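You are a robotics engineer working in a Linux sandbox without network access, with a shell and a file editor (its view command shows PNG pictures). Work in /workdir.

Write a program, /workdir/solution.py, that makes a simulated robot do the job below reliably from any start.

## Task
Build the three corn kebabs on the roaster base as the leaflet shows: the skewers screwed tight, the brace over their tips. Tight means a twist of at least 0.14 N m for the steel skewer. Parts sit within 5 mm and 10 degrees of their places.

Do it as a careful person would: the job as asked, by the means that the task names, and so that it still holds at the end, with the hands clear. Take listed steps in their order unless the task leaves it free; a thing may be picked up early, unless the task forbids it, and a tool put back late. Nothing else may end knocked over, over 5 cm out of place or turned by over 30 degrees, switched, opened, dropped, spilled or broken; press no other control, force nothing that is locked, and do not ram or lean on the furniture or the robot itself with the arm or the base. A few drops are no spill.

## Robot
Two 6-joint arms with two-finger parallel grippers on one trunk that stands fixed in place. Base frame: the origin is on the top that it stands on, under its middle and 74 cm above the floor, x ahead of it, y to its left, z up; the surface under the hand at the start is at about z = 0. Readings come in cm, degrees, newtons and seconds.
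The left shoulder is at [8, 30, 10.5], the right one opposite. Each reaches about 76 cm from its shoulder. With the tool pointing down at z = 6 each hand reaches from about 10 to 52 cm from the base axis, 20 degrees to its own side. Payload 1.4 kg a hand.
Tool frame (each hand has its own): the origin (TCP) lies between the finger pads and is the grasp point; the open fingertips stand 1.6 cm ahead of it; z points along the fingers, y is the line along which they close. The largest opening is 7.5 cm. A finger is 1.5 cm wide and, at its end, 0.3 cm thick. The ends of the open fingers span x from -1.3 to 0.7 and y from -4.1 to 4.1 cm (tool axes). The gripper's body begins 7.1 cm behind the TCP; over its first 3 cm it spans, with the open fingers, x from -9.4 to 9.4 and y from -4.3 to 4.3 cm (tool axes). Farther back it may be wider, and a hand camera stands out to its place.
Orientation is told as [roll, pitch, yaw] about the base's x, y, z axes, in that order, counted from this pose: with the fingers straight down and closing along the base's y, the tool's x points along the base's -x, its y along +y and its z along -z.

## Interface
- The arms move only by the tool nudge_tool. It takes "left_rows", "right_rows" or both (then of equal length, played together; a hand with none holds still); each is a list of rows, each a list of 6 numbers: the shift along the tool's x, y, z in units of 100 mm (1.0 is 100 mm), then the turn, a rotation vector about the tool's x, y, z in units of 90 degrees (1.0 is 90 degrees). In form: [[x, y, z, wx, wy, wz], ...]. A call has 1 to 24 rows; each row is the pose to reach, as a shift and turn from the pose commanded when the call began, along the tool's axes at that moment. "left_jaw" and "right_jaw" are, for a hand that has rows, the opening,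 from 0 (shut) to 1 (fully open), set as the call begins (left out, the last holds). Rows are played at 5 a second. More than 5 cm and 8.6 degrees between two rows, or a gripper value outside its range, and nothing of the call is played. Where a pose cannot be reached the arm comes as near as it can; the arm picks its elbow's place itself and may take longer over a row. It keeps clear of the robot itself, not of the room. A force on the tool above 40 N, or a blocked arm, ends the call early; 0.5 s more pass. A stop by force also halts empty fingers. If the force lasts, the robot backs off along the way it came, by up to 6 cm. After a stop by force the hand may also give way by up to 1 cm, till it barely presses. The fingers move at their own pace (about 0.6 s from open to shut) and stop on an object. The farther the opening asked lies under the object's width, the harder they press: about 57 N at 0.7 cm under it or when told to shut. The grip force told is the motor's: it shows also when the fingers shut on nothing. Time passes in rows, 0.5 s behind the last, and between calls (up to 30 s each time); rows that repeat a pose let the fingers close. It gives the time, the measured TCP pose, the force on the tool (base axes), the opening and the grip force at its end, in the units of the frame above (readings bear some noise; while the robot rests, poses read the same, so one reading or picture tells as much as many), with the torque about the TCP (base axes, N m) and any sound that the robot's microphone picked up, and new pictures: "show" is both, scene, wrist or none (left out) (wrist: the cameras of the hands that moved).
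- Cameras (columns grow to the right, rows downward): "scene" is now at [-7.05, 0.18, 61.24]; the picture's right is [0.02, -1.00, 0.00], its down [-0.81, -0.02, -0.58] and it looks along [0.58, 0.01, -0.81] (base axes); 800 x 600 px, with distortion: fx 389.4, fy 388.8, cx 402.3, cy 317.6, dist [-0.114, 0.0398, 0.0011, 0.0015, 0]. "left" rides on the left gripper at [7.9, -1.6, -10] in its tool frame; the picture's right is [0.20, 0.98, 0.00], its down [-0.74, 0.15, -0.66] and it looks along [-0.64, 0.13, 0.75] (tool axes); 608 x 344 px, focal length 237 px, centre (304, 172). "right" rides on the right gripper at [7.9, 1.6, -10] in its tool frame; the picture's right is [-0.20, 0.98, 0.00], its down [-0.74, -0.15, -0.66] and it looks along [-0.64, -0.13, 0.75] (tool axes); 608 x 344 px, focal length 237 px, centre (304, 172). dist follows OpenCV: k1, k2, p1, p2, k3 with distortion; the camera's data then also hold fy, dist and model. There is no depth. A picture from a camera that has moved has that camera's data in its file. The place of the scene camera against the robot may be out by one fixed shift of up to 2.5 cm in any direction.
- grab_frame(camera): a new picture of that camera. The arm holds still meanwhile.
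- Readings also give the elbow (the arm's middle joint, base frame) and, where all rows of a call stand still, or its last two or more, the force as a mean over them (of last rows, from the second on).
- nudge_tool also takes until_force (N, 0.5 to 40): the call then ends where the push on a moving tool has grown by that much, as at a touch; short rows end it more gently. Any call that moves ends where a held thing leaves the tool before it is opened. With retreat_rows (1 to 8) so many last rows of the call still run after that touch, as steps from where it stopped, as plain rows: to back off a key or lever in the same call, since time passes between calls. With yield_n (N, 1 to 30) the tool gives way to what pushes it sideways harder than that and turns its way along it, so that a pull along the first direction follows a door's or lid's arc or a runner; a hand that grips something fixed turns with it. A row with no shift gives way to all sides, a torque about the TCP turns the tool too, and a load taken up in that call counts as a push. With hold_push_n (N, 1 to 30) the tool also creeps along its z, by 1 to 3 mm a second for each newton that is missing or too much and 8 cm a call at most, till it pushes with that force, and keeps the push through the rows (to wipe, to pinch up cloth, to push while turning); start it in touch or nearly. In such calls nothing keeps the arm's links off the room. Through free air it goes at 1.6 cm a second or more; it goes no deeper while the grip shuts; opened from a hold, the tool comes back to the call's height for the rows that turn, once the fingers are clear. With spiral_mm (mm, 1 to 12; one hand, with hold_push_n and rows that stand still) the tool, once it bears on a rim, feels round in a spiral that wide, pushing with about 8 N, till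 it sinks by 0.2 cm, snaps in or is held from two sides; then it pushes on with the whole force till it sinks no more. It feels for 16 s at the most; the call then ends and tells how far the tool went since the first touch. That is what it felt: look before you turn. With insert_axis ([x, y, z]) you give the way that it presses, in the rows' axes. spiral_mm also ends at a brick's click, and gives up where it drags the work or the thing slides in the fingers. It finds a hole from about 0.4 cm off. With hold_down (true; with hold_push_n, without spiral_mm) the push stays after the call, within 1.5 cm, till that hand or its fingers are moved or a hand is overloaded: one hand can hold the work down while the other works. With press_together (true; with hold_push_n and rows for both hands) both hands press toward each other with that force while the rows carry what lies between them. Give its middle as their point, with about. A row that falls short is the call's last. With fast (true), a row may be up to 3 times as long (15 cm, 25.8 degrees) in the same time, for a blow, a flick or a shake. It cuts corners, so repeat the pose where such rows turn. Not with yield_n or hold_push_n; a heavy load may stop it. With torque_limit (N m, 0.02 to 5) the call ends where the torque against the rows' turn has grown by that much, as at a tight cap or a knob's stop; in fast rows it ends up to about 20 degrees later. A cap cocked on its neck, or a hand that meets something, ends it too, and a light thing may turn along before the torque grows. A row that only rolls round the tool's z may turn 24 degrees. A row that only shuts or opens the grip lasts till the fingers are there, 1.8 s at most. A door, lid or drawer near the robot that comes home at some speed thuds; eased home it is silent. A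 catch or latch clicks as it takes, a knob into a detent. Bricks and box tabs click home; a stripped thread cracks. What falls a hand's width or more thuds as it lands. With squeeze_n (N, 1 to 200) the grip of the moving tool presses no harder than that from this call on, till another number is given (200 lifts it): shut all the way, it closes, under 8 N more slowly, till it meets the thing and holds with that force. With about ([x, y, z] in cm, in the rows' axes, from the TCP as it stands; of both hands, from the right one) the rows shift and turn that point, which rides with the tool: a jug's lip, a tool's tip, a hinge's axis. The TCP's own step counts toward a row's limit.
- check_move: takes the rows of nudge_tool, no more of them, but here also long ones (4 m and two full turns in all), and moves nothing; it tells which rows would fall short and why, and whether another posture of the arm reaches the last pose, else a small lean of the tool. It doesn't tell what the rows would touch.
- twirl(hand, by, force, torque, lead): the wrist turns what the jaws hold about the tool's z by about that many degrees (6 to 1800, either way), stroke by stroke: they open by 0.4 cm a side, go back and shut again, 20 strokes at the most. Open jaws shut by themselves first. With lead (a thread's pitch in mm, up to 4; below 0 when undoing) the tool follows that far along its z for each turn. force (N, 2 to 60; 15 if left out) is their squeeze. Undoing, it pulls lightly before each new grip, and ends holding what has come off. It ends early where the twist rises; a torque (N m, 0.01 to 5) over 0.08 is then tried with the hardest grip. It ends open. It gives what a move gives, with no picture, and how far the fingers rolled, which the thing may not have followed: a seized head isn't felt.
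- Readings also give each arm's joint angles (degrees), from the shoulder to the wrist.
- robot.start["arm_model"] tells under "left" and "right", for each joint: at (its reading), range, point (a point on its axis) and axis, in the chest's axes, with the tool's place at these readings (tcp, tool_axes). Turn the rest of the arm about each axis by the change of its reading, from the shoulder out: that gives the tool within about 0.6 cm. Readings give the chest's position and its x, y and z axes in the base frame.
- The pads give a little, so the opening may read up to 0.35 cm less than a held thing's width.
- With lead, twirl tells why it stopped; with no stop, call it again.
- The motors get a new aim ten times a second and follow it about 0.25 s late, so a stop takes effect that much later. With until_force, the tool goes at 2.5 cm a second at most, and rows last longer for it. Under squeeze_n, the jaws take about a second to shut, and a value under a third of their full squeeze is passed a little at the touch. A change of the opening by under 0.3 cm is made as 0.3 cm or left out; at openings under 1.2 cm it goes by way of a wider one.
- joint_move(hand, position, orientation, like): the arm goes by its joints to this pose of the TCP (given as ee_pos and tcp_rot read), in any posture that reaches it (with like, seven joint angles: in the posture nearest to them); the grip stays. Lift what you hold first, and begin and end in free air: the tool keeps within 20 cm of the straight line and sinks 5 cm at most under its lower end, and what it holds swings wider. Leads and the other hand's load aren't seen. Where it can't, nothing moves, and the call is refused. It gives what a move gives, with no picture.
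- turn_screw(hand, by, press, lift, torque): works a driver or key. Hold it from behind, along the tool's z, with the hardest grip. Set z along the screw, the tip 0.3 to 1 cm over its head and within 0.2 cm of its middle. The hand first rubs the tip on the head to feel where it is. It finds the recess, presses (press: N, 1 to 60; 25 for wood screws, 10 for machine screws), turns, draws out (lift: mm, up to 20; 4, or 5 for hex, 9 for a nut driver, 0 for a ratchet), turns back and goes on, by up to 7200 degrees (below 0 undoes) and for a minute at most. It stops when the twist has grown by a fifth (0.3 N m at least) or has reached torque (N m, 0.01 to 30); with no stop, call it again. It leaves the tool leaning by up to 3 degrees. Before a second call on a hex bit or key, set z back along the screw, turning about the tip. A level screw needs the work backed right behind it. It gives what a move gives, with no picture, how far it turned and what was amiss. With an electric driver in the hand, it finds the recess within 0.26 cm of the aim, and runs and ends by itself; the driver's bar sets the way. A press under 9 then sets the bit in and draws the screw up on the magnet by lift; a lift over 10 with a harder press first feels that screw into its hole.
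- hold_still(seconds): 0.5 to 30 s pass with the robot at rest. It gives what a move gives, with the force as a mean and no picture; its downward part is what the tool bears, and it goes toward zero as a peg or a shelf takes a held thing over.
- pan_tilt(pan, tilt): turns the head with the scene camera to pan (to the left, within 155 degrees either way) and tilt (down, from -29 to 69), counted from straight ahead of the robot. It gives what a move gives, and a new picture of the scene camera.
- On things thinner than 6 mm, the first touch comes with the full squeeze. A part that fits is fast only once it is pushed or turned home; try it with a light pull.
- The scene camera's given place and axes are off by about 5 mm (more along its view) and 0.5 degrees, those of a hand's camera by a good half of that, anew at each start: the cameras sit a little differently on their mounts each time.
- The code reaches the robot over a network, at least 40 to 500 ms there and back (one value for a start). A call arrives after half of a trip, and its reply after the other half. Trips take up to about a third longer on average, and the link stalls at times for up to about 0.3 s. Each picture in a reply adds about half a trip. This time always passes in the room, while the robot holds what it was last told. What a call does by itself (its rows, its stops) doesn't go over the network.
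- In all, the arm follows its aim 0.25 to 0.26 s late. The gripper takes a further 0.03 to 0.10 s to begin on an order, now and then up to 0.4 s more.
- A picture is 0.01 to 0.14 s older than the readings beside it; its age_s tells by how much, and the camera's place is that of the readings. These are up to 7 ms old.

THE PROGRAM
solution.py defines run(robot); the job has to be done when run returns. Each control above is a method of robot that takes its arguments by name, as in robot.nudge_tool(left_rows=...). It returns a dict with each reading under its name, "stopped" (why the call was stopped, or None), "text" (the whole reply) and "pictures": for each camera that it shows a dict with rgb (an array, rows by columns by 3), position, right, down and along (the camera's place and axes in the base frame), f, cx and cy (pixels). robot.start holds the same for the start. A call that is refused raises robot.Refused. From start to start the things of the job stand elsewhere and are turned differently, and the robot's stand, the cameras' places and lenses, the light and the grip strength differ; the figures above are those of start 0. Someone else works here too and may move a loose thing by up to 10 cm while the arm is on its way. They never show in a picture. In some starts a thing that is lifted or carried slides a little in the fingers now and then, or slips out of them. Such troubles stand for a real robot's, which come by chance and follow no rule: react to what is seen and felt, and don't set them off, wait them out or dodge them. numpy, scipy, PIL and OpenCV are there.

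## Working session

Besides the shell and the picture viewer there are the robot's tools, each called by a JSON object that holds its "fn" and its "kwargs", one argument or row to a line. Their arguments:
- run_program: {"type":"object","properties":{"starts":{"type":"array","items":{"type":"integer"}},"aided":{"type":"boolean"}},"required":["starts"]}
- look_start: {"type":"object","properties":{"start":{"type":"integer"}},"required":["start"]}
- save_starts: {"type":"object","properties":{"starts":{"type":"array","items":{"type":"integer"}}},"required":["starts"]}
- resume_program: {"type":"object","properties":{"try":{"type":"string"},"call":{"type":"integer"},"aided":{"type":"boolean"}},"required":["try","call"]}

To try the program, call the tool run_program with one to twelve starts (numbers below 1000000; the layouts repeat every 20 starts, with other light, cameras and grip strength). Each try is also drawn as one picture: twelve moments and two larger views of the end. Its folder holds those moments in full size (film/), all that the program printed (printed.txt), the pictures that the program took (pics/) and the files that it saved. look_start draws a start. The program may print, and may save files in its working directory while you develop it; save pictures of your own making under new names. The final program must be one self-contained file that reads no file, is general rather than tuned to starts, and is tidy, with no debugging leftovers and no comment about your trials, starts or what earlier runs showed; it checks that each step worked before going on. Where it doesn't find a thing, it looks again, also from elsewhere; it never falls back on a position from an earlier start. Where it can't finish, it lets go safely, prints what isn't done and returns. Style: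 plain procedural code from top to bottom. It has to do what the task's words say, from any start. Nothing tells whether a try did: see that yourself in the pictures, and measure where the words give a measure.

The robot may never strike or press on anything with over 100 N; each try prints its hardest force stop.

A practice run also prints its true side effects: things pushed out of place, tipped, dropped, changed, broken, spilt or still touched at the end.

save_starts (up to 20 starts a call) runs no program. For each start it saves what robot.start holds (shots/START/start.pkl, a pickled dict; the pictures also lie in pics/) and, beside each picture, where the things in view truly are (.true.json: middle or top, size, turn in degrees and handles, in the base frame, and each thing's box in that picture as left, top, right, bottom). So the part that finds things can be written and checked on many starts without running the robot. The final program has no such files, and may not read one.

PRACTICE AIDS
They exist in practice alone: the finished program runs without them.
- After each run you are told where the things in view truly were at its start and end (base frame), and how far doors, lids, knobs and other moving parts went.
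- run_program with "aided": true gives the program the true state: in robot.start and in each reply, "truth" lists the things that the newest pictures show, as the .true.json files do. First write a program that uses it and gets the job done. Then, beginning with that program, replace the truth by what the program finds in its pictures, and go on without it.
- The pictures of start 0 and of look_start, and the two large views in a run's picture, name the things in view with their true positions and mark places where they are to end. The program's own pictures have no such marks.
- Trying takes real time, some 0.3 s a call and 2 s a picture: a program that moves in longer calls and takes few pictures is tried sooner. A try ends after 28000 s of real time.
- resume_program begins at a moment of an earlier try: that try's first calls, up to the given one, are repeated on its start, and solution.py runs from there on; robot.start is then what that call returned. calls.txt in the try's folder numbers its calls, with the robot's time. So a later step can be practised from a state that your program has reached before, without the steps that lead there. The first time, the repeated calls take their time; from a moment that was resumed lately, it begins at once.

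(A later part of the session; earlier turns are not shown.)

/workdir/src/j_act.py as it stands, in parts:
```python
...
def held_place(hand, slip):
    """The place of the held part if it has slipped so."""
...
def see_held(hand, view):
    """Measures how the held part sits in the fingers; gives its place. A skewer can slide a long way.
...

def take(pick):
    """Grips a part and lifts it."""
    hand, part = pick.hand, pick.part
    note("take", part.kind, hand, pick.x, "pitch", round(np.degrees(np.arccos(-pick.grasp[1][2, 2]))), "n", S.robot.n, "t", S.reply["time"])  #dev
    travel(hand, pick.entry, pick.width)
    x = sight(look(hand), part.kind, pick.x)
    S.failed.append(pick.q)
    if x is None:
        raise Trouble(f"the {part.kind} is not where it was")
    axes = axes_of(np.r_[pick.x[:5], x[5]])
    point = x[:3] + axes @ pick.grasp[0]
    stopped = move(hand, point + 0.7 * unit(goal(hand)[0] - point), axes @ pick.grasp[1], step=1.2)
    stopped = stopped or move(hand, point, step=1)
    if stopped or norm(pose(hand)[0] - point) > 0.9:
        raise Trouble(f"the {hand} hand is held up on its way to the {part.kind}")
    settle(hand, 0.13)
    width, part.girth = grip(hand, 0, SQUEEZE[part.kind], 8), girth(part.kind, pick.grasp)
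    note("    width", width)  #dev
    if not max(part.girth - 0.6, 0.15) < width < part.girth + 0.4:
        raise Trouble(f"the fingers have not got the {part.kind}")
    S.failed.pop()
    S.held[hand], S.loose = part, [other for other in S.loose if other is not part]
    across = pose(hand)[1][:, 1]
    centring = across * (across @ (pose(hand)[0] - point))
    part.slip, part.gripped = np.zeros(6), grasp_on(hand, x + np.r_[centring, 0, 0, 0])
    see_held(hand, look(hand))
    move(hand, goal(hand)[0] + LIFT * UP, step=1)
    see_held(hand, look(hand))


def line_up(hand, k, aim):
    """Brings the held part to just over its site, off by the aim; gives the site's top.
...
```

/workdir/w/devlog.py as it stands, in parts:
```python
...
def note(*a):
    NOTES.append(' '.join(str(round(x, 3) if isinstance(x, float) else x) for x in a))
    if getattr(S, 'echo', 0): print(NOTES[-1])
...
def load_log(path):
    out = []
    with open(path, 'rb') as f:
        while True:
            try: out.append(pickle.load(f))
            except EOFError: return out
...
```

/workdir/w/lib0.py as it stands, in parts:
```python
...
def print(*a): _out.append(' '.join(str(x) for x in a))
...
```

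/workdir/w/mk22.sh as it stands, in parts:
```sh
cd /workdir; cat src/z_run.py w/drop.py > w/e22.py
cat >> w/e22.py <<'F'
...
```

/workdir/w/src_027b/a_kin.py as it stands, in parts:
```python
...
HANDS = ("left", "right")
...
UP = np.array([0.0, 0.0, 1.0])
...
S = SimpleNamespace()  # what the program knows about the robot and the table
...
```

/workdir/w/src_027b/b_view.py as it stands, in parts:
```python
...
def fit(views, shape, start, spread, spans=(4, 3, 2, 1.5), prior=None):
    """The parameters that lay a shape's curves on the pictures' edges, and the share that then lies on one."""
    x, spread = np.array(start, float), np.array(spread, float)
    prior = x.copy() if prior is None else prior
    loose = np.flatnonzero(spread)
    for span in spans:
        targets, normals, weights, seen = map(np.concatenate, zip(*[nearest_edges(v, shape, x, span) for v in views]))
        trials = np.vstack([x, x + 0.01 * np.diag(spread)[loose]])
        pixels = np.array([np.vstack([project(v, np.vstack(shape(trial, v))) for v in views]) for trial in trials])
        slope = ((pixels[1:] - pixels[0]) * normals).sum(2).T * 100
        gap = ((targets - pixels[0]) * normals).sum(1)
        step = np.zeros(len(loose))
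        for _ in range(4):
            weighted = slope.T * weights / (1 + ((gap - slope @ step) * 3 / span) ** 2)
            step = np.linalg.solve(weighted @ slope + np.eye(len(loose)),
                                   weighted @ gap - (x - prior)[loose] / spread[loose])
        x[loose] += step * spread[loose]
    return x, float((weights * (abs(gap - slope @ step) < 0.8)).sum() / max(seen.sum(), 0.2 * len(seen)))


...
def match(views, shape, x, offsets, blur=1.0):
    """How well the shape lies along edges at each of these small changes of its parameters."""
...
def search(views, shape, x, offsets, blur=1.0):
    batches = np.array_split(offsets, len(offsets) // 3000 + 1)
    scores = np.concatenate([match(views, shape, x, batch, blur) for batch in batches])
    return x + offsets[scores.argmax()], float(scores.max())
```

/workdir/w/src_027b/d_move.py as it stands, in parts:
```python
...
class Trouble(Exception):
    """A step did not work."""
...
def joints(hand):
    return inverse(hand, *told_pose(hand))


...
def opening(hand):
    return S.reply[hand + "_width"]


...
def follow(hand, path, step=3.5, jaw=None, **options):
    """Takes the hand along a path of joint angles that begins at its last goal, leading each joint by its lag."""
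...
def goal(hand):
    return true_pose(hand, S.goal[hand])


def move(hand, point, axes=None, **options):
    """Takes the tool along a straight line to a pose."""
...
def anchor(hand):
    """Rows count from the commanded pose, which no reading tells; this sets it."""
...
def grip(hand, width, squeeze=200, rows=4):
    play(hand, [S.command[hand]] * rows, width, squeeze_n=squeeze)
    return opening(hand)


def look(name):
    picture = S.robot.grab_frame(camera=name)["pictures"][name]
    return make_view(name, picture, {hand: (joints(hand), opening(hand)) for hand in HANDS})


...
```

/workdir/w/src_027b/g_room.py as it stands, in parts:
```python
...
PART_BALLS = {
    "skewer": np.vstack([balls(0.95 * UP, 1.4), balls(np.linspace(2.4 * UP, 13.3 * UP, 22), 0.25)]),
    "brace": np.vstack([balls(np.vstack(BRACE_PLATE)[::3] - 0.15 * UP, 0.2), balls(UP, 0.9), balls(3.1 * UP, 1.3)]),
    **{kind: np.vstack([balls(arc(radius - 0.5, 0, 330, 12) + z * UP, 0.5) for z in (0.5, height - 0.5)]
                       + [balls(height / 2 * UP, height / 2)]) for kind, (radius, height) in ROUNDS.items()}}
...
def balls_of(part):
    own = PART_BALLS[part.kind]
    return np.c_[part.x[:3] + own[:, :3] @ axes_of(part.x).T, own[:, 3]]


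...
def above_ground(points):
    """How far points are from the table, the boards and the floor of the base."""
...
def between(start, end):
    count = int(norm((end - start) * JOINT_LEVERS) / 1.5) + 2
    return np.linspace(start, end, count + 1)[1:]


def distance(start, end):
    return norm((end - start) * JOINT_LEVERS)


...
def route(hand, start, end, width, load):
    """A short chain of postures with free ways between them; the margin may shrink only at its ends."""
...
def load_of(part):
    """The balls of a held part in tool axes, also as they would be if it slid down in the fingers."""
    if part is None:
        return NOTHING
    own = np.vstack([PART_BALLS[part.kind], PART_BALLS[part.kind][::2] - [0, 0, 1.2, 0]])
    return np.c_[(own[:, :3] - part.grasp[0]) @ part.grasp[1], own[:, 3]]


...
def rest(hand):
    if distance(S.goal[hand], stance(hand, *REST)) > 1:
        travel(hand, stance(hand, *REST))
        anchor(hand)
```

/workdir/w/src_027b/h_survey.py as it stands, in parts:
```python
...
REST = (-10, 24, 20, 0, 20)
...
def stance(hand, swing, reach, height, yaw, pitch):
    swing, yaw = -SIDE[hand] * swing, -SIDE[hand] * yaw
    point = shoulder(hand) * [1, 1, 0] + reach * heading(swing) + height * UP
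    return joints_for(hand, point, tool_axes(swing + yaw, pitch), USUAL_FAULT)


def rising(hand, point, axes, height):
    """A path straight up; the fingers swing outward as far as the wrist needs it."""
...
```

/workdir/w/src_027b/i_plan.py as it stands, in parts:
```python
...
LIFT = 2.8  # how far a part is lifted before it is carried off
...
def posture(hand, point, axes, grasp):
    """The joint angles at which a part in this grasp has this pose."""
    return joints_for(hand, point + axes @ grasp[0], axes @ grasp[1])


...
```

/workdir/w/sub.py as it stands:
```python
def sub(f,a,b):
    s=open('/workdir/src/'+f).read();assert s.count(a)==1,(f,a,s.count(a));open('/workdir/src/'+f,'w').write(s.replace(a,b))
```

View /workdir/runs/029_start2/film.png

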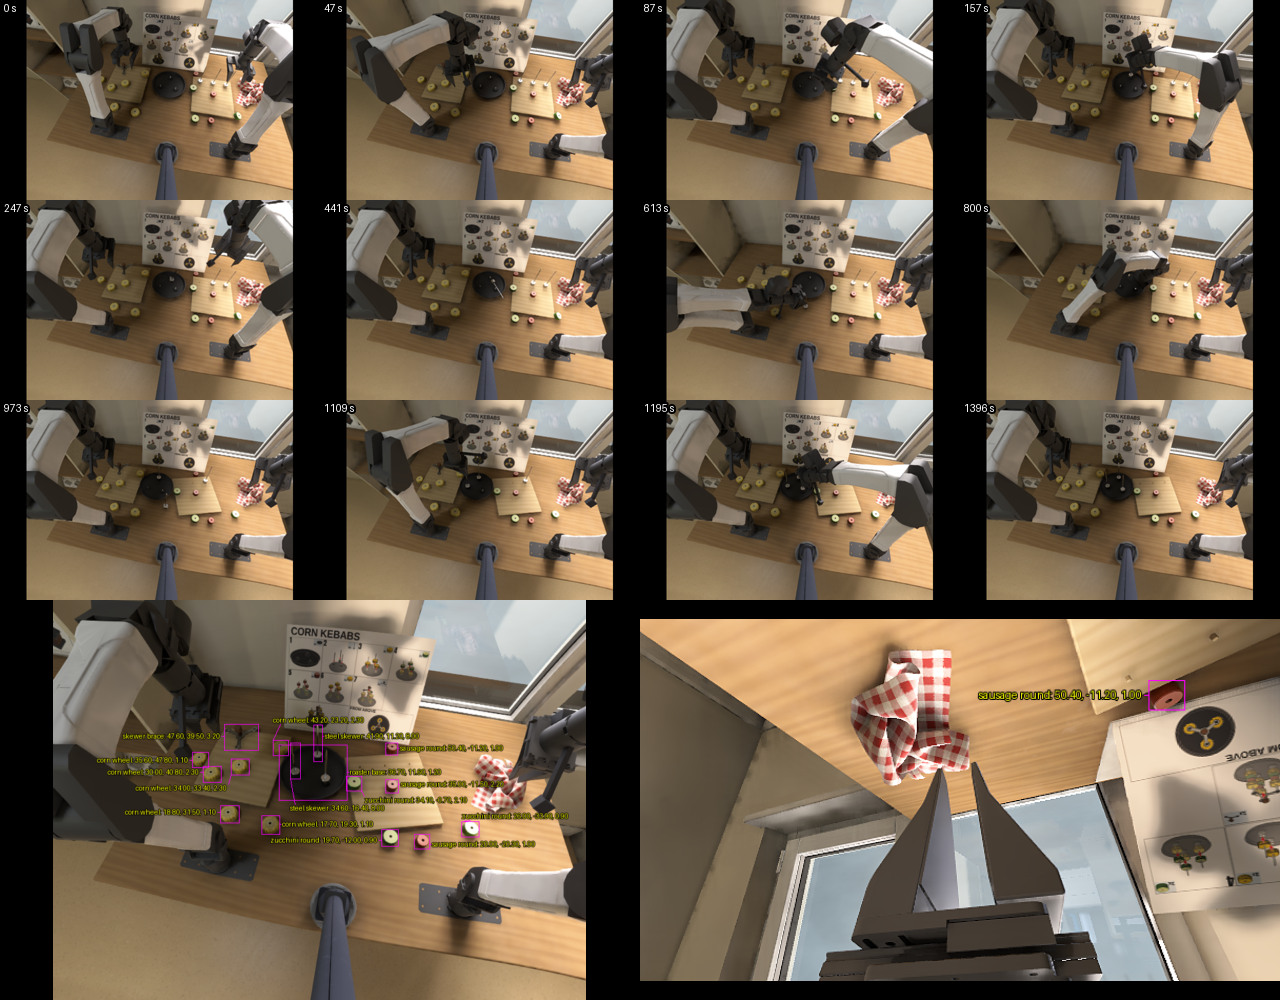

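```bash
cd /workdir && grep -A22 "^take skewer right \[ 43.91" runs/029_start2/out.txt | cut -c1-260; echo; grep -A22 "^take skewer right \[ 43.96 -34" runs/029_start5/out.txt | cut -c1-260; cat src/g_room.py
```

```text
take skewer right [ 43.91 -21.45   1.42  -0.28  -0.23   0.  ] pitch 44 n 453 t 834.1
    sight skewer n 456 [-0.29 -0.01 -0.    1.15  0.34  0.  ] share 0.661 0.0 true-est [ 0.27 -0.05 -0.16]
    width 0.41
    held skewer n 461 slip [ 0.01 -0.    0.03  0.84  2.99 -0.06] share 0.791 at [ 43.41 -21.56   1.45   3.96  -0.19  -0.06] true-est [ 0.13  0.08 -0.18]
    held skewer n 463 slip [ 0.01 -0.03 -1.64 -0.06  0.49 -0.06] share 0.796 at [ 43.24 -21.66   2.23   2.51   0.5    0.07] true-est [-0.24 -0.   -0.17]
mount skewer 1 [36.8   9.15  2.27] low 1.286 n 463
TROUBLE the right hand was stopped on its way: it fell short n 464 t 850.9
    knock skewer [-0.11  0.01 -3.53 -1.71  1.07  0.02] 0.713 0.731
    held skewer n 465 slip [-0.01  0.   -3.57 -1.67  1.47  0.06] share 0.713 at [40.47 -2.79  1.6  -3.07 21.23 31.45] true-est [ 0.18 -0.66  0.22]
put down skewer [24.    4.    0.    0.    0.   52.09] n 465
TROUBLE the right hand was stopped on its way: it fell short n 466 t 854.9
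    held skewer n 467 slip [-0.03 -0.03 -3.58 -0.28  2.94 -0.07] share 0.803 at [ 35.65   6.96   7.78   6.12 -17.33  10.53] true-est [-0.36  0.04  0.12]
put down skewer [24.    4.    0.    0.    0.   51.98] n 467
    held skewer n 469 slip [-0.03 -0.01 -3.54 -0.23  3.49 -0.04] share 0.788 at [24.19  3.87  3.97 -0.17  0.45 51.52] true-est [ 0.03 -0.13  0.08]
    sight skewer n 475 [ 0.05  0.03 -0.    0.33 -0.35  0.  ] share 0.698 0.0 true-est [0.01 0.22 0.05]
    base [-2.44  7.04  0.    0.    0.   -3.04] 0.092 0.446
    BASE MOVED
stock skewer [-0.11  0.03 -0.02  0.71  0.03  0.  ] 0.373 [36.79 11.58  0.02  0.    0.   -5.27]
    loose [('skewer', array([24.11,  4.07, -0.  ,  0.42, -0.21,  0.  ])), ('skewer', array([ 44.91, -16.87,   1.26,   0.15,   0.23,   0.  ])), ('brace', array([  47.19,   38.21,    1.04,   -0.26,    0.07, -167.22])), ('corn', array([33.85, 33.24,  1.11,  0.  ,
take skewer left [24.11  4.07 -0.    0.42 -0.21  0.  ] pitch 44 n 541 t 961.9
    sight skewer n 552 [ 0.06 -0.07 -0.    0.61 -0.29  0.  ] share 0.555 0.0 true-est [-0.19  0.26  0.06]
    width 0.37
    knock skewer [-0.    0.01 -0.03  0.18 -1.59  0.01] 0.647 0.721

take skewer right [ 43.96 -34.25   1.31  -0.08   0.15   0.  ] pitch 44 n 299 t 614.5
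    sight skewer n 301 [-0.03  0.08 -0.    0.81 -0.7   0.  ] share 0.691 0.0 true-est [-0.01 -0.07 -0.05]
    width 0.4
    knock skewer [ 0.28  0.02 -0.04 -0.68  1.9   0.21] 0.689 0.739
    held skewer n 306 slip [ 0.02  0.05  0.05 -0.48  1.99  0.13] share 0.689 at [ 43.78 -34.18   1.36   2.77  -0.44   0.11] true-est [-0.11  0.03 -0.1 ]
    held skewer n 308 slip [ 0.02  0.05  0.04 -0.43  1.72  0.11] share 0.839 at [ 43.32 -34.13   3.8    3.6   -0.46   0.16] true-est [-0.04 -0.02 -0.13]
mount skewer 2 [36.79 -4.63  2.25] low 1.269 n 308
TROUBLE the right hand was stopped on its way: it fell short n 310 t 633.4
    knock skewer [-0.32 -0.07 -4.05 -0.49  0.59  0.37] 0.64 0.659
    held skewer n 311 slip [-0.02 -0.05 -4.12 -0.79  2.33 -0.11] share 0.64 at [ 39.68 -11.25   0.92  -3.27  10.67  42.03] true-est [ 0.2  -0.4  -0.04]
put down skewer [24.    0.    0.    0.    0.   69.16] n 311
TROUBLE the right hand was stopped on its way: it fell short n 313 t 638.0
    knock skewer [-0.05  0.1  -4.17 -1.28  1.46  0.19] 0.685 0.691
    held skewer n 314 slip [-0.01 -0.05 -4.21 -0.16  1.5  -0.11] share 0.685 at [ 41.08 -10.93   9.2    4.77  -1.89  53.47] true-est [-0.14  0.15 -0.03]
put down skewer [24.    0.    0.    0.    0.   69.17] n 314
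    held skewer n 316 slip [-0.01 -0.   -4.24 -0.43  0.98 -0.03] share 0.789 at [24.13 -0.26  3.87 -0.5   0.09 69.52] true-est [-0.07  0.05 -0.02]
    sight skewer n 323 [ 0.06  0.04 -0.    0.4  -0.27  0.  ] share 0.607 0.0 true-est [-0.1   0.19  0.05]
    base [ 0.01 -0.03  0.    0.    0.   -0.07] 0.561 0.56
stock skewer [ 0.01 -0.09 -0.1  -0.08  0.8   0.  ] 0.337 [39.95 -0.51 -0.    0.    0.   -7.5 ]
    loose [('skewer', array([23.94,  0.14,  0.04,  0.15, -0.36,  0.  ])), ('brace', array([ 46.73,  38.84,   1.  ,   0.21,  -0.11, -44.47])), ('corn', array([34.87, 42.65, -0.18,  0.  ,  0.  ,  0.  ])), ('corn', array([34.97, 27.45,  1.14,  0.  ,  0.  ,  0.  ]
take skewer left [23.94  0.14  0.04  0.15 -0.36  0.  ] pitch 44 n 386 t 758.7
    sight skewer n 389 [ 0.1  -0.06  0.    0.33  0.34  0.  ] share 0.788 0.0 true-est [13.9   4.22  1.21]
    width 0.4

# ---------------------------------------------------------------- keeping clear of things

def balls(points, radius):
    """Obstacles are balls: rows of a middle and a radius."""
    points = np.reshape(points, (-1, 3))
    return np.c_[points, np.full(len(points), radius)]


NOTHING = np.zeros((0, 4))
PART_BALLS = {
    "skewer": np.vstack([balls(0.95 * UP, 1.4), balls(np.linspace(2.4 * UP, 13.3 * UP, 22), 0.25)]),
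    "brace": np.vstack([balls(np.vstack(BRACE_PLATE)[::3] - 0.15 * UP, 0.2), balls(UP, 0.9), balls(3.1 * UP, 1.3)]),
    **{kind: np.vstack([balls(arc(radius - 0.5, 0, 330, 12) + z * UP, 0.5) for z in (0.5, height - 0.5)]
                       + [balls(height / 2 * UP, height / 2)]) for kind, (radius, height) in ROUNDS.items()}}
ROBOT_BALLS = np.vstack([balls(np.linspace([6, y, 2], [6, y, 12], 4), 4.5) for y in (30, -30)]
                        + [balls(np.linspace([6, y - 8, -2], [6, y + 8, -2], 5), 4.2) for y in (30, -30)]
                        + [balls(np.linspace([-1, 0, 2], [-6, 0, 60], 16), 5)])
BODY_CORNERS = np.vstack([part.points for part in BODY_PARTS])
FINGER_EDGES = np.vstack([np.linspace(part.points[:4], part.points[4:8], 6).reshape(-1, 3) for part in FINGER_PARTS])
JOINT_LEVERS = np.array([0.7, 0.7, 0.55, 0.4, 0.3, 0.2])  # cm for a degree


def balls_of(part):
    own = PART_BALLS[part.kind]
    return np.c_[part.x[:3] + own[:, :3] @ axes_of(part.x).T, own[:, 3]]


def base_balls():
    if S.base is None:
        return NOTHING
    return np.vstack([balls(arc(9.5, 0, 354, 60) + S.base[:3] + 1.2 * UP, 0.65), balls(studs(S.base) + 0.5 * UP, 1.4)])


def obstacles(hand, *without):
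    """All that this hand could hit while the other one rests, but for the given parts."""
    other = HANDS[1 - HANDS.index(hand)]
    q = stance(other, *REST)
    knots, (point, axes) = linkage(other, q)[0], true_pose(other, q)
    arm = [balls(np.linspace(knots[:-1], knots[1:], 5), 6), balls(wrist_motor(other, q), 5),
           balls(point + (BODY_CORNERS * mirror(other)) @ axes.T, 3)]
    parts = [balls_of(part) for part in S.loose + built() if not any(part is thing for thing in without)]
    return np.vstack([ROBOT_BALLS, S.fixed, S.clutter, base_balls()] + arm + parts)


def above_ground(points):
    """How far points are from the table, the boards and the floor of the base."""
    gaps = points[:, 2]
    if S.base is not None:
        gaps = gaps - FLOOR * (np.linalg.norm(points[:, :2] - S.base[:2], axis=1) < BASE_RADIUS)
    for x in S.boards:
        outside = abs((points - [x[0], x[1], 0]) @ about(2, x[2]))[:, :2] - x[3:5]
        gaps = np.minimum(gaps, np.maximum(outside.max(1), points[:, 2] - BOARD))
    return gaps


def ball_gap(some, others):
    return (cdist(some[:, :3], others[:, :3]) - some[:, 3:] - others[:, 3]).min()


def hull_gap(hull, points, radii):
    return ((points @ hull.equations[:, :3].T + hull.equations[:, 3]).max(1) - radii).min()


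def clearance(hand, q, width, room, load=NOTHING):
    """How much more than the least safe gap the arm and its load (balls in tool axes) keep from everything."""
    if joint_room(q) < 0.5:
        return -np.inf
    knots, (point, axes) = linkage(hand, q)[0], true_pose(hand, q)
    limbs = np.vstack([balls(np.linspace(knots[1], knots[2], 5), 4.5), balls(knots[3], 4.5),
                       balls(wrist_motor(hand, q), 3.8)])
    cargo = np.c_[point + load[:, :3] @ axes.T, load[:, 3]]
    spheres = np.vstack([limbs, cargo])
    gaps = [ball_gap(spheres, room), (above_ground(spheres[:, :3]) - spheres[:, 3]).min()]
    near = np.vstack([room[cdist(room[:, :3], [point - 7 * axes[:, 2]])[:, 0] < 20],
                      balls(np.linspace(knots[0], knots[1], 5), 3.5)])
    local = (near[:, :3] - point) @ axes * mirror(hand)
    folded = np.c_[local[:, 0], abs(local[:, 1]) - width / 2, local[:, 2]]
    gaps += [hull_gap(part, local, near[:, 3]) - 0.5 for part in BODY_PARTS]
    gaps += [hull_gap(part, folded, near[:, 3]) - 0.2 for part in FINGER_PARTS]
    fingers = np.vstack([(FINGER_EDGES + [0, width / 2, 0]) * [1, side, 1] for side in (1, -1)])
    gaps += [above_ground(point + fingers @ axes.T).min() - 0.15,
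             above_ground(point + (BODY_CORNERS * mirror(hand)) @ axes.T).min() - 0.5]
    return min(gaps)


def off_body(hand, q):
    """How far the hand is from the robot's trunk and shoulders."""
    point, axes = forward(hand, q)
    return ball_gap(balls(point + (BODY_CORNERS * mirror(hand)) @ axes.T, 0), ROBOT_BALLS)


def allowed(hand, path):
    """Whether the robot lets the arm take these postures; it is asked about those that come near its body."""
    near = [q for q in path if off_body(hand, q) < 8.5]
    for first in range(0, len(near), 20):
        lead_in = np.linspace(S.command[hand], near[first], 4)[1:-1]
        answer = S.robot.check_move(**rows_for(hand, [*lead_in, *near[first:first + 20]]))["text"]
        if any(int(row) > len(lead_in) for row in re.findall(r"\d+", answer.split("(")[0])):
            return False
    return True


def allowed_loosely(hand, path):
    """Whether these postures are allowed even if the tool is a little off to any side."""
    poses, shifts = [true_pose(hand, q) for q in path], arc(0.6, 0, 270, 4) - 0.2 * UP
    return allowed(hand, [joints_for(hand, point + shift, axes) for point, axes in poses for shift in shifts])


def between(start, end):
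    count = int(norm((end - start) * JOINT_LEVERS) / 1.5) + 2
    return np.linspace(start, end, count + 1)[1:]


def distance(start, end):
    return norm((end - start) * JOINT_LEVERS)


def sprout(hand, tree, target):
    """A chain of the tree made longer by a random posture: close by, or high above the way to the target."""
    if S.chance.random() < 0.6:
        chain = tree[S.chance.integers(len(tree))]
        point, axes = true_pose(hand, chain[-1])
        return chain + [joints_for(hand, point + S.chance.normal(2 * UP, 3), turn(S.chance.normal(0, 10, 3)) @ axes)]
    first, last = forward(hand, tree[0][0])[0], forward(hand, target)[0]
    point = first + (last - first) * S.chance.uniform(-0.1, 0.7) + S.chance.normal(0, 4, 3)
    point[2] = S.chance.uniform(10, 28)
    yaw = bearing(point - shoulder(hand)) + S.chance.uniform(-50, 50)
    q = joints_for(hand, point, tool_axes(yaw, S.chance.uniform(0, 50)))
    return min(tree, key=lambda chain: distance(chain[-1], q)) + [q]


def route(hand, start, end, width, load):
    """A short chain of postures with free ways between them; the margin may shrink only at its ends."""
    room = obstacles(hand)
    ends = [(q, clearance(hand, q, width, room, load)) for q in (start, end)]

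    def free(q):
        margin = min(1.5, *(gap - 0.15 + 0.1 * distance(q, near) for near, gap in ends))
        return clearance(hand, q, width, room, load) > margin

    def passable(first, last):
        path = between(first, last)
        return free(last) and all(map(free, S.chance.permutation(path))) and allowed(hand, path[:-1])

    if passable(start, end):
        return [end]
    trees, found = ([[start]], [[end]]), []
    for k in range(1500):
        own, other = trees[k % 2], trees[1 - k % 2]
        chain = sprout(hand, own, other[0][0])
        if passable(*chain[-2:]):
            own.append(chain)
            partner = min(other, key=lambda branch: distance(branch[-1], chain[-1]))
            if passable(chain[-1], partner[-1]):
                found.append(partner + chain[::-1] if k % 2 else chain + partner[::-1])
        if len(found) > 2 or found and k > 100:
            break
    if not found:
        raise Trouble(f"the {hand} hand finds no free way")
    chain = min(found, key=lambda chain: sum(map(distance, chain, chain[1:])))
    for _ in range(2):
        ahead, chain = [q for a, b in zip(chain, chain[1:]) for q in ((a + b) / 2, b)], chain[:1]
        while ahead:
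            k = next(k for k in reversed(range(len(ahead))) if k == 0 or passable(chain[-1], ahead[k]))
            chain, ahead = chain + [ahead[k]], ahead[k + 1:]
        chain.reverse()
    return chain[1:]


def load_of(part):
    """The balls of a held part in tool axes, also as they would be if it slid down in the fingers."""
    if part is None:
        return NOTHING
    own = np.vstack([PART_BALLS[part.kind], PART_BALLS[part.kind][::2] - [0, 0, 1.2, 0]])
    return np.c_[(own[:, :3] - part.grasp[0]) @ part.grasp[1], own[:, 3]]


def travel(hand, end, width=None):
    """Takes the hand, with what it holds, round all obstacles to a posture."""
    if distance(end, stance(hand, *REST)) > 1:
        rest(HANDS[1 - HANDS.index(hand)])
    for q in route(hand, S.goal[hand], end, max(opening(hand), width or 0), load_of(S.held[hand])):
        stopped = follow(hand, between(S.goal[hand], q), step=4 if S.held[hand] is None else 3, jaw=width)
        if stopped:
            raise Trouble(f"the {hand} hand was stopped on its way: {stopped}")


def rest(hand):
    if distance(S.goal[hand], stance(hand, *REST)) > 1:
        travel(hand, stance(hand, *REST))
        anchor(hand)
```

```bash
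cd /workdir && cat > w/t70.py <<'E'
import glob,re,sys,os
import numpy as np
for f in sorted(glob.glob('/workdir/runs/0[12]*/out.txt')):
    name=f.split('/')[-2]
    if name[:3] not in('015','016','017','018','019','022','029'): continue
    last=None; ctx=''; ev=[]; takes=0
    for l in open(f):
        if l.startswith(('take','mount','put down','DROP','MISS')):
            ctx=l.split()[0]; i=0
            if ctx=='take': last=0; takes+=1
        m=re.match(r'\s+held (\w+) n (\d+) slip \[([^\]]*)\].* at \[([^\]]*)\]',l)
        if m and last is not None:
            s=np.array(m[3].split(),float); at=np.array(m[4].split(),float)
            if abs(s[2]-last)>0.6: ev.append('%s n%s %s#%d %.1f->%.1f z%.1f'%(m[1],m[2],ctx,i,last,s[2],at[2]))
            last=s[2]; i+=1
        if 'slipped out' in l or 'leaves the tool' in l or 'left the' in l: ev.append('OUT '+ctx+' '+l.strip()[:90])
    if ev: print(name,takes,' | '.join(ev[:7]))
E
python3 w/t70.py | cut -c1-420
```

```text
015_start2 3 OUT mount #363 t619 nudge_tool l [36.97, 10.14, 3.81] F[2.2, -2.4, -0.2] T[0.02, -0.04, 0.01] w0.00  | OUT mount stroke 0.54 stopped in row 14 (left hand): the held thing left the tool; the commanded pos
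016_start0 1 skewer n83 take#1 -0.1->-1.9 z1.9
016_start2 1 skewer n119 take#7 0.0->-0.8 z1.7 | skewer n146 take#10 -0.8->-0.1 z1.3
016_start5 1 skewer n112 take#6 -0.2->-0.8 z0.8 | skewer n355 take#41 -0.9->-0.1 z1.8
017_start0 17 skewer n205 take#1 0.0->-1.8 z1.8
017_start5 20 corn n979 mount#3 0.0->-1.0 z14.4
017_start7 22 corn n389 take#0 0.0->0.9 z2.0 | corn n391 take#1 0.9->-0.0 z4.1
019_start25 3 skewer n82 take#1 0.0->-2.2 z1.8 | OUT mount #292 t560 nudge_tool r [38.38, -8.3, 10.41] F[2.3, 1.0, 0.4] T[-0.04, 0.06, -0.05] w0.00 g | OUT mount TROUBLE the right hand was stopped on its way: stopped in row 6 (right hand): the held thi
022_start41 22 OUT take #388 t689 nudge_tool l [37.32, -3.74, 7.18] F[-0.4, 0.4, 0.5] T[0.02, 0.02, -0.04] w0.00 g | OUT take TROUBLE the skewer has slipped out of the fingers n 389 t 689.4
022_start50 22 corn n1298 take#1 -0.1->-2.0 z2.2
029_start1 4 skewer n414 mount#1 -0.1->-0.7 z2.3
029_start2 8 skewer n463 take#1 0.0->-1.6 z2.2 | skewer n465 mount#0 -1.6->-3.6 z1.6
029_start5 5 skewer n311 mount#0 0.0->-4.1 z0.9
```

```bash
cd /workdir && cat > w/t71.py <<'E'
exec(open('/workdir/w/dev.py').read())
for name,ns in (('029_start5',range(305,316)),('029_start2',range(459,469))):
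    L=load_log(f'/workdir/runs/{name}/log.pkl')
    for n in ns:
        nm,kw,r=L[n]
        if 'time' in r:
            print(name,n,nm,len(kw.get('right_rows',[])),np.round(kw.get('right_rows',[[0]])[-1],2),'t',r['time'],r['right_ee_pos'],r['right_tcp_rot'],'F',r['right_ft_force'],r['right_wrist_torque'],r['right_width'],r['stopped'],[l for l in r['text'].split('\n') if l and not l.startswith(('time','left_','right_','chest','head'))])
        T=[(t['name'][:8],t['centre']) for t in r.get('truth') or [] if 'skewer' in t['name'] and 'brace' not in t['name'] or 'base' in t['name']]
        if T: print('      ',n,T)
E
python3 w/t71.py | cut -c1-330
```

```text
029_start5 305 nudge_tool 8 [0. 0. 0. 0. 0. 0.] t 624.3 [43.4, -34.13, 6.28] [-0.8, -44.0, -9.5] F [-0.1, -0.5, 0.7] [0.02, -0.03, -0.02] 0.4 None ["right joints allow a turn about the tool's z of: [120.0, -120.0]"]
       305 [('roaster ', [40.0, -0.5, 1.2]), ('steel sk', [38.0, 4.3, 8.0]), ('steel sk', [44.0, -34.2, 8.0]), ('skewer b', [36.0, -26.5, 1.0])]
       306 [('roaster ', [40.0, -0.5, 1.2]), ('steel sk', [38.0, 4.3, 8.0]), ('steel sk', [44.0, -34.2, 8.0]), ('skewer b', [36.0, -26.5, 1.0])]
029_start5 307 nudge_tool 5 [-0.22 -0.   -0.24 -0.   -0.    0.  ] t 627.9 [43.03, -34.08, 8.74] [-1.0, -42.9, -9.3] F [-0.1, -0.1, -1.6] [0.01, 0.01, 0.02] 0.4 None ["right joints allow a turn about the tool's z of: [120.0, -120.0]"]
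       307 [('roaster ', [40.0, -0.5, 1.2]), ('steel sk', [38.0, 4.3, 8.0]), ('steel sk', [43.7, -34.2, 10.4]), ('skewer b', [36.0, -26.5, 1.0])]
       308 [('roaster ', [40.0, -0.5, 1.2]), ('steel sk', [38.0, 4.3, 8.0]), ('steel sk', [43.7, -34.2, 10.4]), ('skewer b', [36.0, -26.5, 1.0])]
029_start5 309 nudge_tool 7 [ 0.18  1.36 -0.38 -0.19 -0.03 -0.26] t 631.0 [41.84, -20.23, 10.49] [-7.9, -44.4, 24.0] F [1.0, 0.3, -0.5] [0.01, 0.05, 0.03] 0.4 None ["right joints allow a turn about the tool's z of: [130.0, -110.0]"]
       309 [('roaster ', [40.0, -0.5, 1.2]), ('steel sk', [38.0, 4.3, 8.0]), ('steel sk', [42.4, -20.3, 8.0]), ('skewer b', [36.0, -26.5, 1.0])]
029_start5 310 nudge_tool 8 [-0.07  1.62 -0.09 -0.21 -0.03 -0.11] t 633.4 [38.67, -9.87, 9.91] [-14.5, -43.4, 42.4] F [1.5, -8.7, 1.2] [-0.64, -0.24, -0.16] 0.42 None ["right joints allow a turn about the tool's z of: [120.0, -120.0]"]
       310 [('roaster ', [40.0, -0.5, 1.2]), ('steel sk', [38.0, 4.3, 8.0]), ('steel sk', [39.5, -10.4, 7.5]), ('skewer b', [36.0, -26.5, 1.0])]
       311 [('roaster ', [40.0, -0.5, 1.2]), ('steel sk', [45.1, -1.2, 8.0]), ('steel sk', [38.0, 4.3, 8.0]), ('steel sk', [39.5, -10.4, 7.5]), ('skewer b', [36.0, -26.5, 1.0])]
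       312 [('roaster ', [40.0, -0.5, 1.2]), ('steel sk', [45.1, -1.2, 8.0]), ('steel sk', [38.0, 4.3, 8.0]), ('steel sk', [39.5, -10.4, 7.4]), ('skewer b', [36.0, -26.5, 1.0])]
029_start5 313 nudge_tool 6 [-0.61 -0.85 -0.61 -0.06  0.02  0.  ] t 638.0 [41.44, -11.65, 18.42] [6.0, -44.2, 39.4] F [-1.6, 0.4, -2.0] [-0.01, 0.02, -0.04] 0.4 None ["right joints allow a turn about the tool's z of: [130.0, -100.0]"]
       313 [('roaster ', [40.0, -0.5, 1.2]), ('steel sk', [45.1, -1.2, 8.0]), ('steel sk', [38.0, 4.3, 8.0]), ('steel sk', [41.5, -11.0, 15.9])]
       314 [('roaster ', [40.0, -0.5, 1.2]), ('steel sk', [45.1, -1.2, 8.0]), ('steel sk', [38.0, 4.3, 8.0]), ('steel sk', [41.5, -11.0, 15.9]), ('skewer b', [36.0, -26.5, 1.0])]
029_start5 315 nudge_tool 10 [ 0.83  1.98  0.1  -0.09 -0.02 -0.15] t 642.6 [23.83, -0.82, 13.27] [-0.4, -46.3, 59.8] F [-0.1, -1.1, -1.1] [-0.02, -0.01, 0.02] 0.4 None ["right joints allow a turn about the tool's z of: [120.0, -120.0]"]
       315 [('roaster ', [40.0, -0.5, 1.2]), ('steel sk', [45.1, -1.2, 8.0]), ('steel sk', [38.0, 4.3, 8.0]), ('steel sk', [24.0, -0.2, 10.6]), ('skewer b', [36.0, -26.5, 1.0])]
029_start2 459 nudge_tool 1 [-0.03 -0.01 -0.02  0.   -0.01 -0.  ] t 842.2 [43.08, -21.63, 6.27] [1.9, -43.6, 7.6] F [1.3, 1.5, 0.8] [0.02, 0.01, -0.04] 1.39 None ["right joints allow a turn about the tool's z of: [120.0, -120.0]"]
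       459 [('roaster ', [39.2, 4.7, 1.2]), ('steel sk', [44.4, 4.5, 8.0]), ('steel sk', [44.0, -21.5, 8.0])]
029_start2 460 nudge_tool 8 [0. 0. 0. 0. 0. 0.] t 844.7 [43.09, -21.74, 6.27] [1.7, -43.8, 8.0] F [0.3, 0.3, -0.1] [-0.03, 0.0, -0.01] 0.41 None ["right joints allow a turn about the tool's z of: [120.0, -120.0]"]
       460 [('roaster ', [39.2, 4.7, 1.2]), ('steel sk', [44.4, 4.5, 8.0]), ('steel sk', [44.0, -21.5, 8.0])]
       461 [('roaster ', [39.2, 4.7, 1.2]), ('steel sk', [44.4, 4.5, 8.0]), ('steel sk', [44.0, -21.5, 8.0])]
029_start2 462 nudge_tool 5 [-0.24  0.01 -0.22 -0.   -0.   -0.  ] t 847.0 [42.91, -21.75, 8.74] [1.6, -42.6, 8.2] F [-0.9, -0.2, -1.8] [0.02, -0.01, 0.02] 0.41 None ["right joints allow a turn about the tool's z of: [120.0, -120.0]"]
       462 [('roaster ', [39.2, 4.7, 1.2]), ('steel sk', [44.4, 4.5, 8.0]), ('steel sk', [43.3, -21.6, 8.8])]
       463 [('roaster ', [39.2, 4.7, 1.2]), ('steel sk', [44.4, 4.5, 8.0]), ('steel sk', [43.3, -21.6, 8.8])]
029_start2 464 nudge_tool 13 [ 0.01  3.1  -0.26 -0.32 -0.   -0.32] t 850.9 [39.61, -0.34, 9.78] [-17.8, -33.4, 52.0] F [0.8, -13.7, -1.1] [-0.92, -0.4, -0.11] 0.44 None ["right joints allow a turn about the tool's z of: [110.0, -120.0]"]
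       464 [('roaster ', [36.8, 11.6, 1.2]), ('steel sk', [42.0, 11.1, 8.0]), ('steel sk', [40.3, -1.1, 8.1])]
       465 [('roaster ', [36.8, 11.6, 1.2]), ('steel sk', [42.0, 11.2, 8.0]), ('steel sk', [40.3, -1.0, 8.1])]
029_start2 466 nudge_tool 7 [-0.1  -0.27 -0.58  0.1  -0.11  0.38] t 854.9 [36.11, 4.01, 16.0] [28.7, -44.1, -1.2] F [-0.5, 1.1, -2.1] [0.01, 0.01, -0.01] 0.41 None ["right joints allow a turn about the tool's z of: [80.0, -150.0]"]
       466 [('roaster ', [36.8, 11.6, 1.2]), ('steel sk', [42.0, 11.2, 8.0]), ('steel sk', [36.0, 5.0, 14.3])]
       467 [('roaster ', [36.8, 11.6, 1.2]), ('steel sk', [42.0, 11.2, 8.0]), ('steel sk', [36.0, 5.0, 14.3])]
029_start2 468 nudge_tool 9 [ 1.13  0.21 -0.6  -0.22  0.09 -0.45] t 858.0 [23.99, 3.11, 12.59] [2.6, -48.3, 58.9] F [2.1, 2.3, -0.2] [0.02, 0.01, 0.0] 0.41 None ["right joints allow a turn about the tool's z of: [120.0, -120.0]"]
       468 [('roaster ', [36.8, 11.6, 1.2]), ('steel sk', [42.0, 11.2, 8.0]), ('steel sk', [24.2, 3.8, 10.8])]
```

```bash
cd /workdir && python3 - <<'E'
exec(open('w/sub.py').read())
sub('d_move.py','''    if stopped:
        S.command[hand] = S.goal[hand] = joints(hand)
    return stopped
''','''    if stopped:
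        S.command[hand] = S.goal[hand] = joints(hand)
        if not S.reply["stopped"]:
            anchor(hand)
    return stopped
''')
sub('g_room.py','''    own = np.vstack([PART_BALLS[part.kind], PART_BALLS[part.kind][::2] - [0, 0, 1.2, 0]])
''','''    own = np.vstack([PART_BALLS[part.kind], PART_BALLS[part.kind][::2] - [0, 0, SAG, 0]])
''')
sub('g_room.py','''JOINT_LEVERS = np.array([0.7, 0.7, 0.55, 0.4, 0.3, 0.2])  # cm for a degree
''','''JOINT_LEVERS = np.array([0.7, 0.7, 0.55, 0.4, 0.3, 0.2])  # cm for a degree
SAG = 1.2  # how far a carried part may slide down in the fingers without touching anything
''')
sub('g_room.py','''    """Takes the hand, with what it holds, round all obstacles to a posture."""
    if distance(end, stance(hand, *REST)) > 1:
        rest(HANDS[1 - HANDS.index(hand)])
    for q in route(hand, S.goal[hand], end, max(opening(hand), width or 0), load_of(S.held[hand])):
        stopped = follow(hand, between(S.goal[hand], q), step=4 if S.held[hand] is None else 3, jaw=width)
        if stopped:
            raise Trouble(f"the {hand} hand was stopped on its way: {stopped}")
''','''    """Takes the hand, with what it holds, round all obstacles to a posture.
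    A skewer that slid down would be dragged along, so it goes by short stages and is looked at after each."""
    if distance(end, stance(hand, *REST)) > 1:
        rest(HANDS[1 - HANDS.index(hand)])
    part = S.held[hand]
    watched, grasp = (part.kind == "skewer", part.grasp) if part else (False, None)
    for q in route(hand, S.goal[hand], end, max(opening(hand), width or 0), load_of(part)):
        path = between(S.goal[hand], q)
        for stage in np.array_split(path, (len(path) + 3) // 4 if watched else 1):
            stopped = follow(hand, stage, step=3 if part else 4, jaw=width)
            if stopped:
                raise Trouble(f"the {hand} hand was stopped on its way: {stopped}")
            if watched:
                see_held(hand, look(hand))
                if part.grasp[0][2] > grasp[0][2] + SAG:
                    raise Trouble("the skewer has slid down in the fingers")
''')
sub('j_act.py','''def take(pick):
''','''def lift_clear(hand):
    """Lifts the held part straight up until it is seen to hang clear of the ground."""
    kind = S.held[hand].kind
    for _ in range(5):
        own = balls_of(SimpleNamespace(kind=kind, x=see_held(hand, look(hand))))
        if (above_ground(own[:, :3]) - own[:, 3]).min() > 1.3:
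            return
        move(hand, goal(hand)[0] + LIFT * UP, step=1)
    raise Trouble(f"the {kind} does not come up with the fingers")


def take(pick):
''')
sub('j_act.py','''    see_held(hand, look(hand))
    move(hand, goal(hand)[0] + LIFT * UP, step=1)
    see_held(hand, look(hand))


def line_up''','''    lift_clear(hand)


def line_up''')
sub('z_run.py','''            see_held(hand, look(hand))
            places''','''            lift_clear(hand)
            places''')
E
python3 - <<'E'
# gaps at the pick and after the lift, from old logs
import glob,re,numpy as np,collections
D=collections.defaultdict(list)
for f in sorted(glob.glob('/workdir/runs/0[12]*/out.txt')):
    if f.split('/')[-2][:3] not in('018','019','022','029'): continue
    z=None
    for l in open(f):
        if l.startswith('take'): z=[]; lean=np.hypot(*np.array(re.search(r'\[([^\]]*)\]',l)[1].split(),float)[3:5]); z0=float(re.search(r'\[([^\]]*)\]',l)[1].split()[2])
        m=re.match(r'\s+held (\w+) .* at \[([^\]]*)\]',l)
        if m and z is not None:
            z.append(float(m[2].split()[2]))
            if len(z)==2: D[m[1],lean>50].append((z[0]-z0,z[1]-z0)); z=None
for k,v in D.items(): v=np.array(v); print(k,len(v),'first max',np.sort(v[:,0])[-3:].round(2),'second min',np.sort(v[:,1])[:6].round(2),'med',np.median(v[:,1]).round(2))
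E
```

```text
('skewer', np.False_) 132 first max [0.16 0.16 0.18] second min [0.5  0.81 1.97 2.06 2.09 2.13] med 2.42
('corn', np.False_) 197 first max [0.18 0.19 0.54] second min [1.08 2.51 2.56 2.57 2.58 2.58] med 2.97
('zucchini', np.False_) 92 first max [0.2 0.2 0.3] second min [0.05 2.4  2.57 2.6  2.63 2.64] med 2.97
('sausage', np.False_) 98 first max [0.15 0.16 0.35] second min [2.4  2.44 2.48 2.52 2.52 2.53] med 2.95
('brace', np.False_) 33 first max [0.1  0.14 0.15] second min [2.42 2.44 2.45 2.46 2.49 2.49] med 2.69
('sausage', np.True_) 5 first max [-0.01  0.    0.  ] second min [2.64 2.7  2.8  2.85 3.01] med 2.8
('skewer', np.True_) 9 first max [0.05 0.1  0.23] second min [1.75 2.11 2.2  2.36 2.37 2.5 ] med 2.37
('corn', np.True_) 1 first max [-0.07] second min [3.09] med 3.09
```

```bash
cd /workdir && python3 - <<'E'
exec(open('w/sub.py').read())
sub('j_act.py','''    kind = S.held[hand].kind
    for _ in range(5):
        own = balls_of(SimpleNamespace(kind=kind, x=see_held(hand, look(hand))))
        if (above_ground(own[:, :3]) - own[:, 3]).min() > 1.3:
            return
        move(hand, goal(hand)[0] + LIFT * UP, step=1)
    raise Trouble(f"the {kind} does not come up with the fingers")
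''','''    for _ in range(4):
        own = balls_of(SimpleNamespace(kind=S.held[hand].kind, x=see_held(hand, look(hand))))
        if (above_ground(own[:, :3]) - own[:, 3]).min() > 1.1:
            return
        follow(hand, rising(hand, *goal(hand), goal(hand)[0][2] + LIFT), step=1)
''')
E
cat src/a_kin.py | sed -n 60,147p
```

```text
def bearing(v):
    return float(np.degrees(np.arctan2(v[1], v[0])))


def wrap(angle, period=360):
    return (angle + period / 2) % period - period / 2


def tool_axes(yaw, pitch, roll=0.0):
    """The fingers point down, swung by pitch toward the heading yaw; the camera trails."""
    return about(2, yaw) @ about(1, -pitch) @ about(0, roll) @ TOOL_DOWN


def shoulder(hand):
    return np.array([6.0, 30.0 * SIDE[hand], 10.5])


def linkage(hand, q):
    """The shoulder, elbow, wrist pitch joint, wrist and TCP, and the tool's axes."""
    swing = about(2, q[0])
    first = shoulder(hand) + 2 * swing[:, 0]
    elbow = first + swing @ about(1, q[1]) @ [0, 0, 26.4]
    knuckle = elbow + swing @ about(1, q[1] + q[2] - 90) @ [24.5, 0, 6]
    axes = swing @ about(1, q[1] + q[2] + q[3] - 180)
    wrist = knuckle - 7.4 * axes[:, 2]
    axes = axes @ about(0, q[4]) @ about(2, q[5]) @ TOOL_DOWN
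    return np.array([first, elbow, knuckle, wrist, wrist + axes @ [4.4, 0, 16.63]]), axes


def wrist_motor(hand, q):
    """Points inside the motor that sticks out from the wrist."""
    knuckle, wrist = linkage(hand, q)[0][2:4]
    out = about(2, q[0]) @ about(1, q[1] + q[2] + q[3] - 180)[:, 0]
    return np.array([wrist + 5 * out, wrist + 8.5 * out, (knuckle + wrist) / 2 + 6 * out])


def forward(hand, q):
    points, axes = linkage(hand, q)
    return points[4], axes


def inverse(hand, point, axes):
    """The six joint angles for a pose; beyond reach the elbow's angle is out of its range."""
    wrist = point - axes @ [4.4, 0, 16.63] - shoulder(hand)
    swing = bearing(wrist)
    z = about(2, -swing) @ axes[:, 2]
    pitch, side = np.arctan2(-z[0], -z[2]), np.degrees(np.arcsin(np.clip(z[1], -1, 1)))
    roll = (about(2, swing) @ about(1, np.degrees(pitch)) @ about(0, side) @ TOOL_DOWN).T @ axes
    out, high = norm(wrist[:2]) - 2 + 7.4 * np.sin(pitch), wrist[2] + 7.4 * np.cos(pitch)
    upper, fore, crook = 26.4, np.hypot(24.5, 6), np.arctan2(6, 24.5)
    cosine = (out ** 2 + high ** 2 - upper ** 2 - fore ** 2) / (2 * upper * fore)
    bend = np.arccos(np.clip(cosine, -1, 1))
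    lift = np.arctan2(out, high) - np.arctan2(fore * np.sin(bend), upper + fore * np.cos(bend))
    lift, elbow, pitch = np.degrees([lift, bend + crook, pitch])
    return np.array([swing, lift, elbow if cosine < 0.97 else -90.0, pitch + 180 - lift - elbow,
                     side, -bearing(roll[:, 0])])


def joint_error(hand, q, fault):
    """How far the joints truly lie from their readings: fixed offsets, and sag under the weight."""
    points, axes = linkage(hand, q)
    middles = np.vstack([(points[:3] + points[1:4]) / 2, points[3] + 6 * axes[:, 2]])
    weights = np.array([13.0, 10, 4.5, 11])
    load = [weights[j:] @ (middles[j:] - points[j]) @ heading(q[0]) / 100 for j in range(3)]
    load += [weights[3] * 0.06 * (axes[:, 2] @ heading(q[0] + 90)) * -1]
    return fault[:6] + np.r_[0, fault[6:10] * load, 0]


def true_pose(hand, q, fault=None):
    """Where the tool truly is at the joint readings q."""
    fault = S.fault[hand] if fault is None else fault
    point, axes = forward(hand, q + joint_error(hand, q, fault))
    tilt = turn(fault[13:16])
    return shoulder(hand) + fault[10:13] + tilt @ (point - shoulder(hand)), tilt @ axes


def joints_for(hand, point, axes, fault=None):
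    """The joint readings at which the tool truly has this pose."""
    fault = S.fault[hand] if fault is None else fault
    tilt = turn(fault[13:16]).T
    q = inverse(hand, shoulder(hand) + tilt @ (point - shoulder(hand) - fault[10:13]), tilt @ axes)
    return q - joint_error(hand, q, fault)


def joint_room(q):
    return float(min((q - JOINT_LOW).min(), (JOINT_HIGH - q).min()))
```

```bash
cd /workdir && cat src/z_run.py > w/e30.py && cat >> w/e30.py <<'F'

_follow, _put_on = follow, put_on
SLIDE = SimpleNamespace(count=0, which=None)
def follow(hand, path, step=3.5, jaw=None, **options):
    part = S.held[hand]
    if part is not None and step == 3:
        if SLIDE.which is None:
            SLIDE.which = np.random.default_rng(int(abs(S.base[0] * 1e4))).integers(1, 14)
        SLIDE.count += 1
        if SLIDE.count == SLIDE.which:
            note("SLIDE", held_place(hand, part.slip), "n", S.robot.n)
            grip(hand, 0.8, rows=2); grip(hand, 0, 200, 6)
    return _follow(hand, path, step, jaw, **options)
def put_on(kind, k):
    if kind != "skewer" and k != FIRST.setdefault("k", k): raise Trouble("test ends")
    _put_on(kind, k)
FIRST = {}
F
python3 w/build.py w/e30.py
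```

```text
(no output)
```

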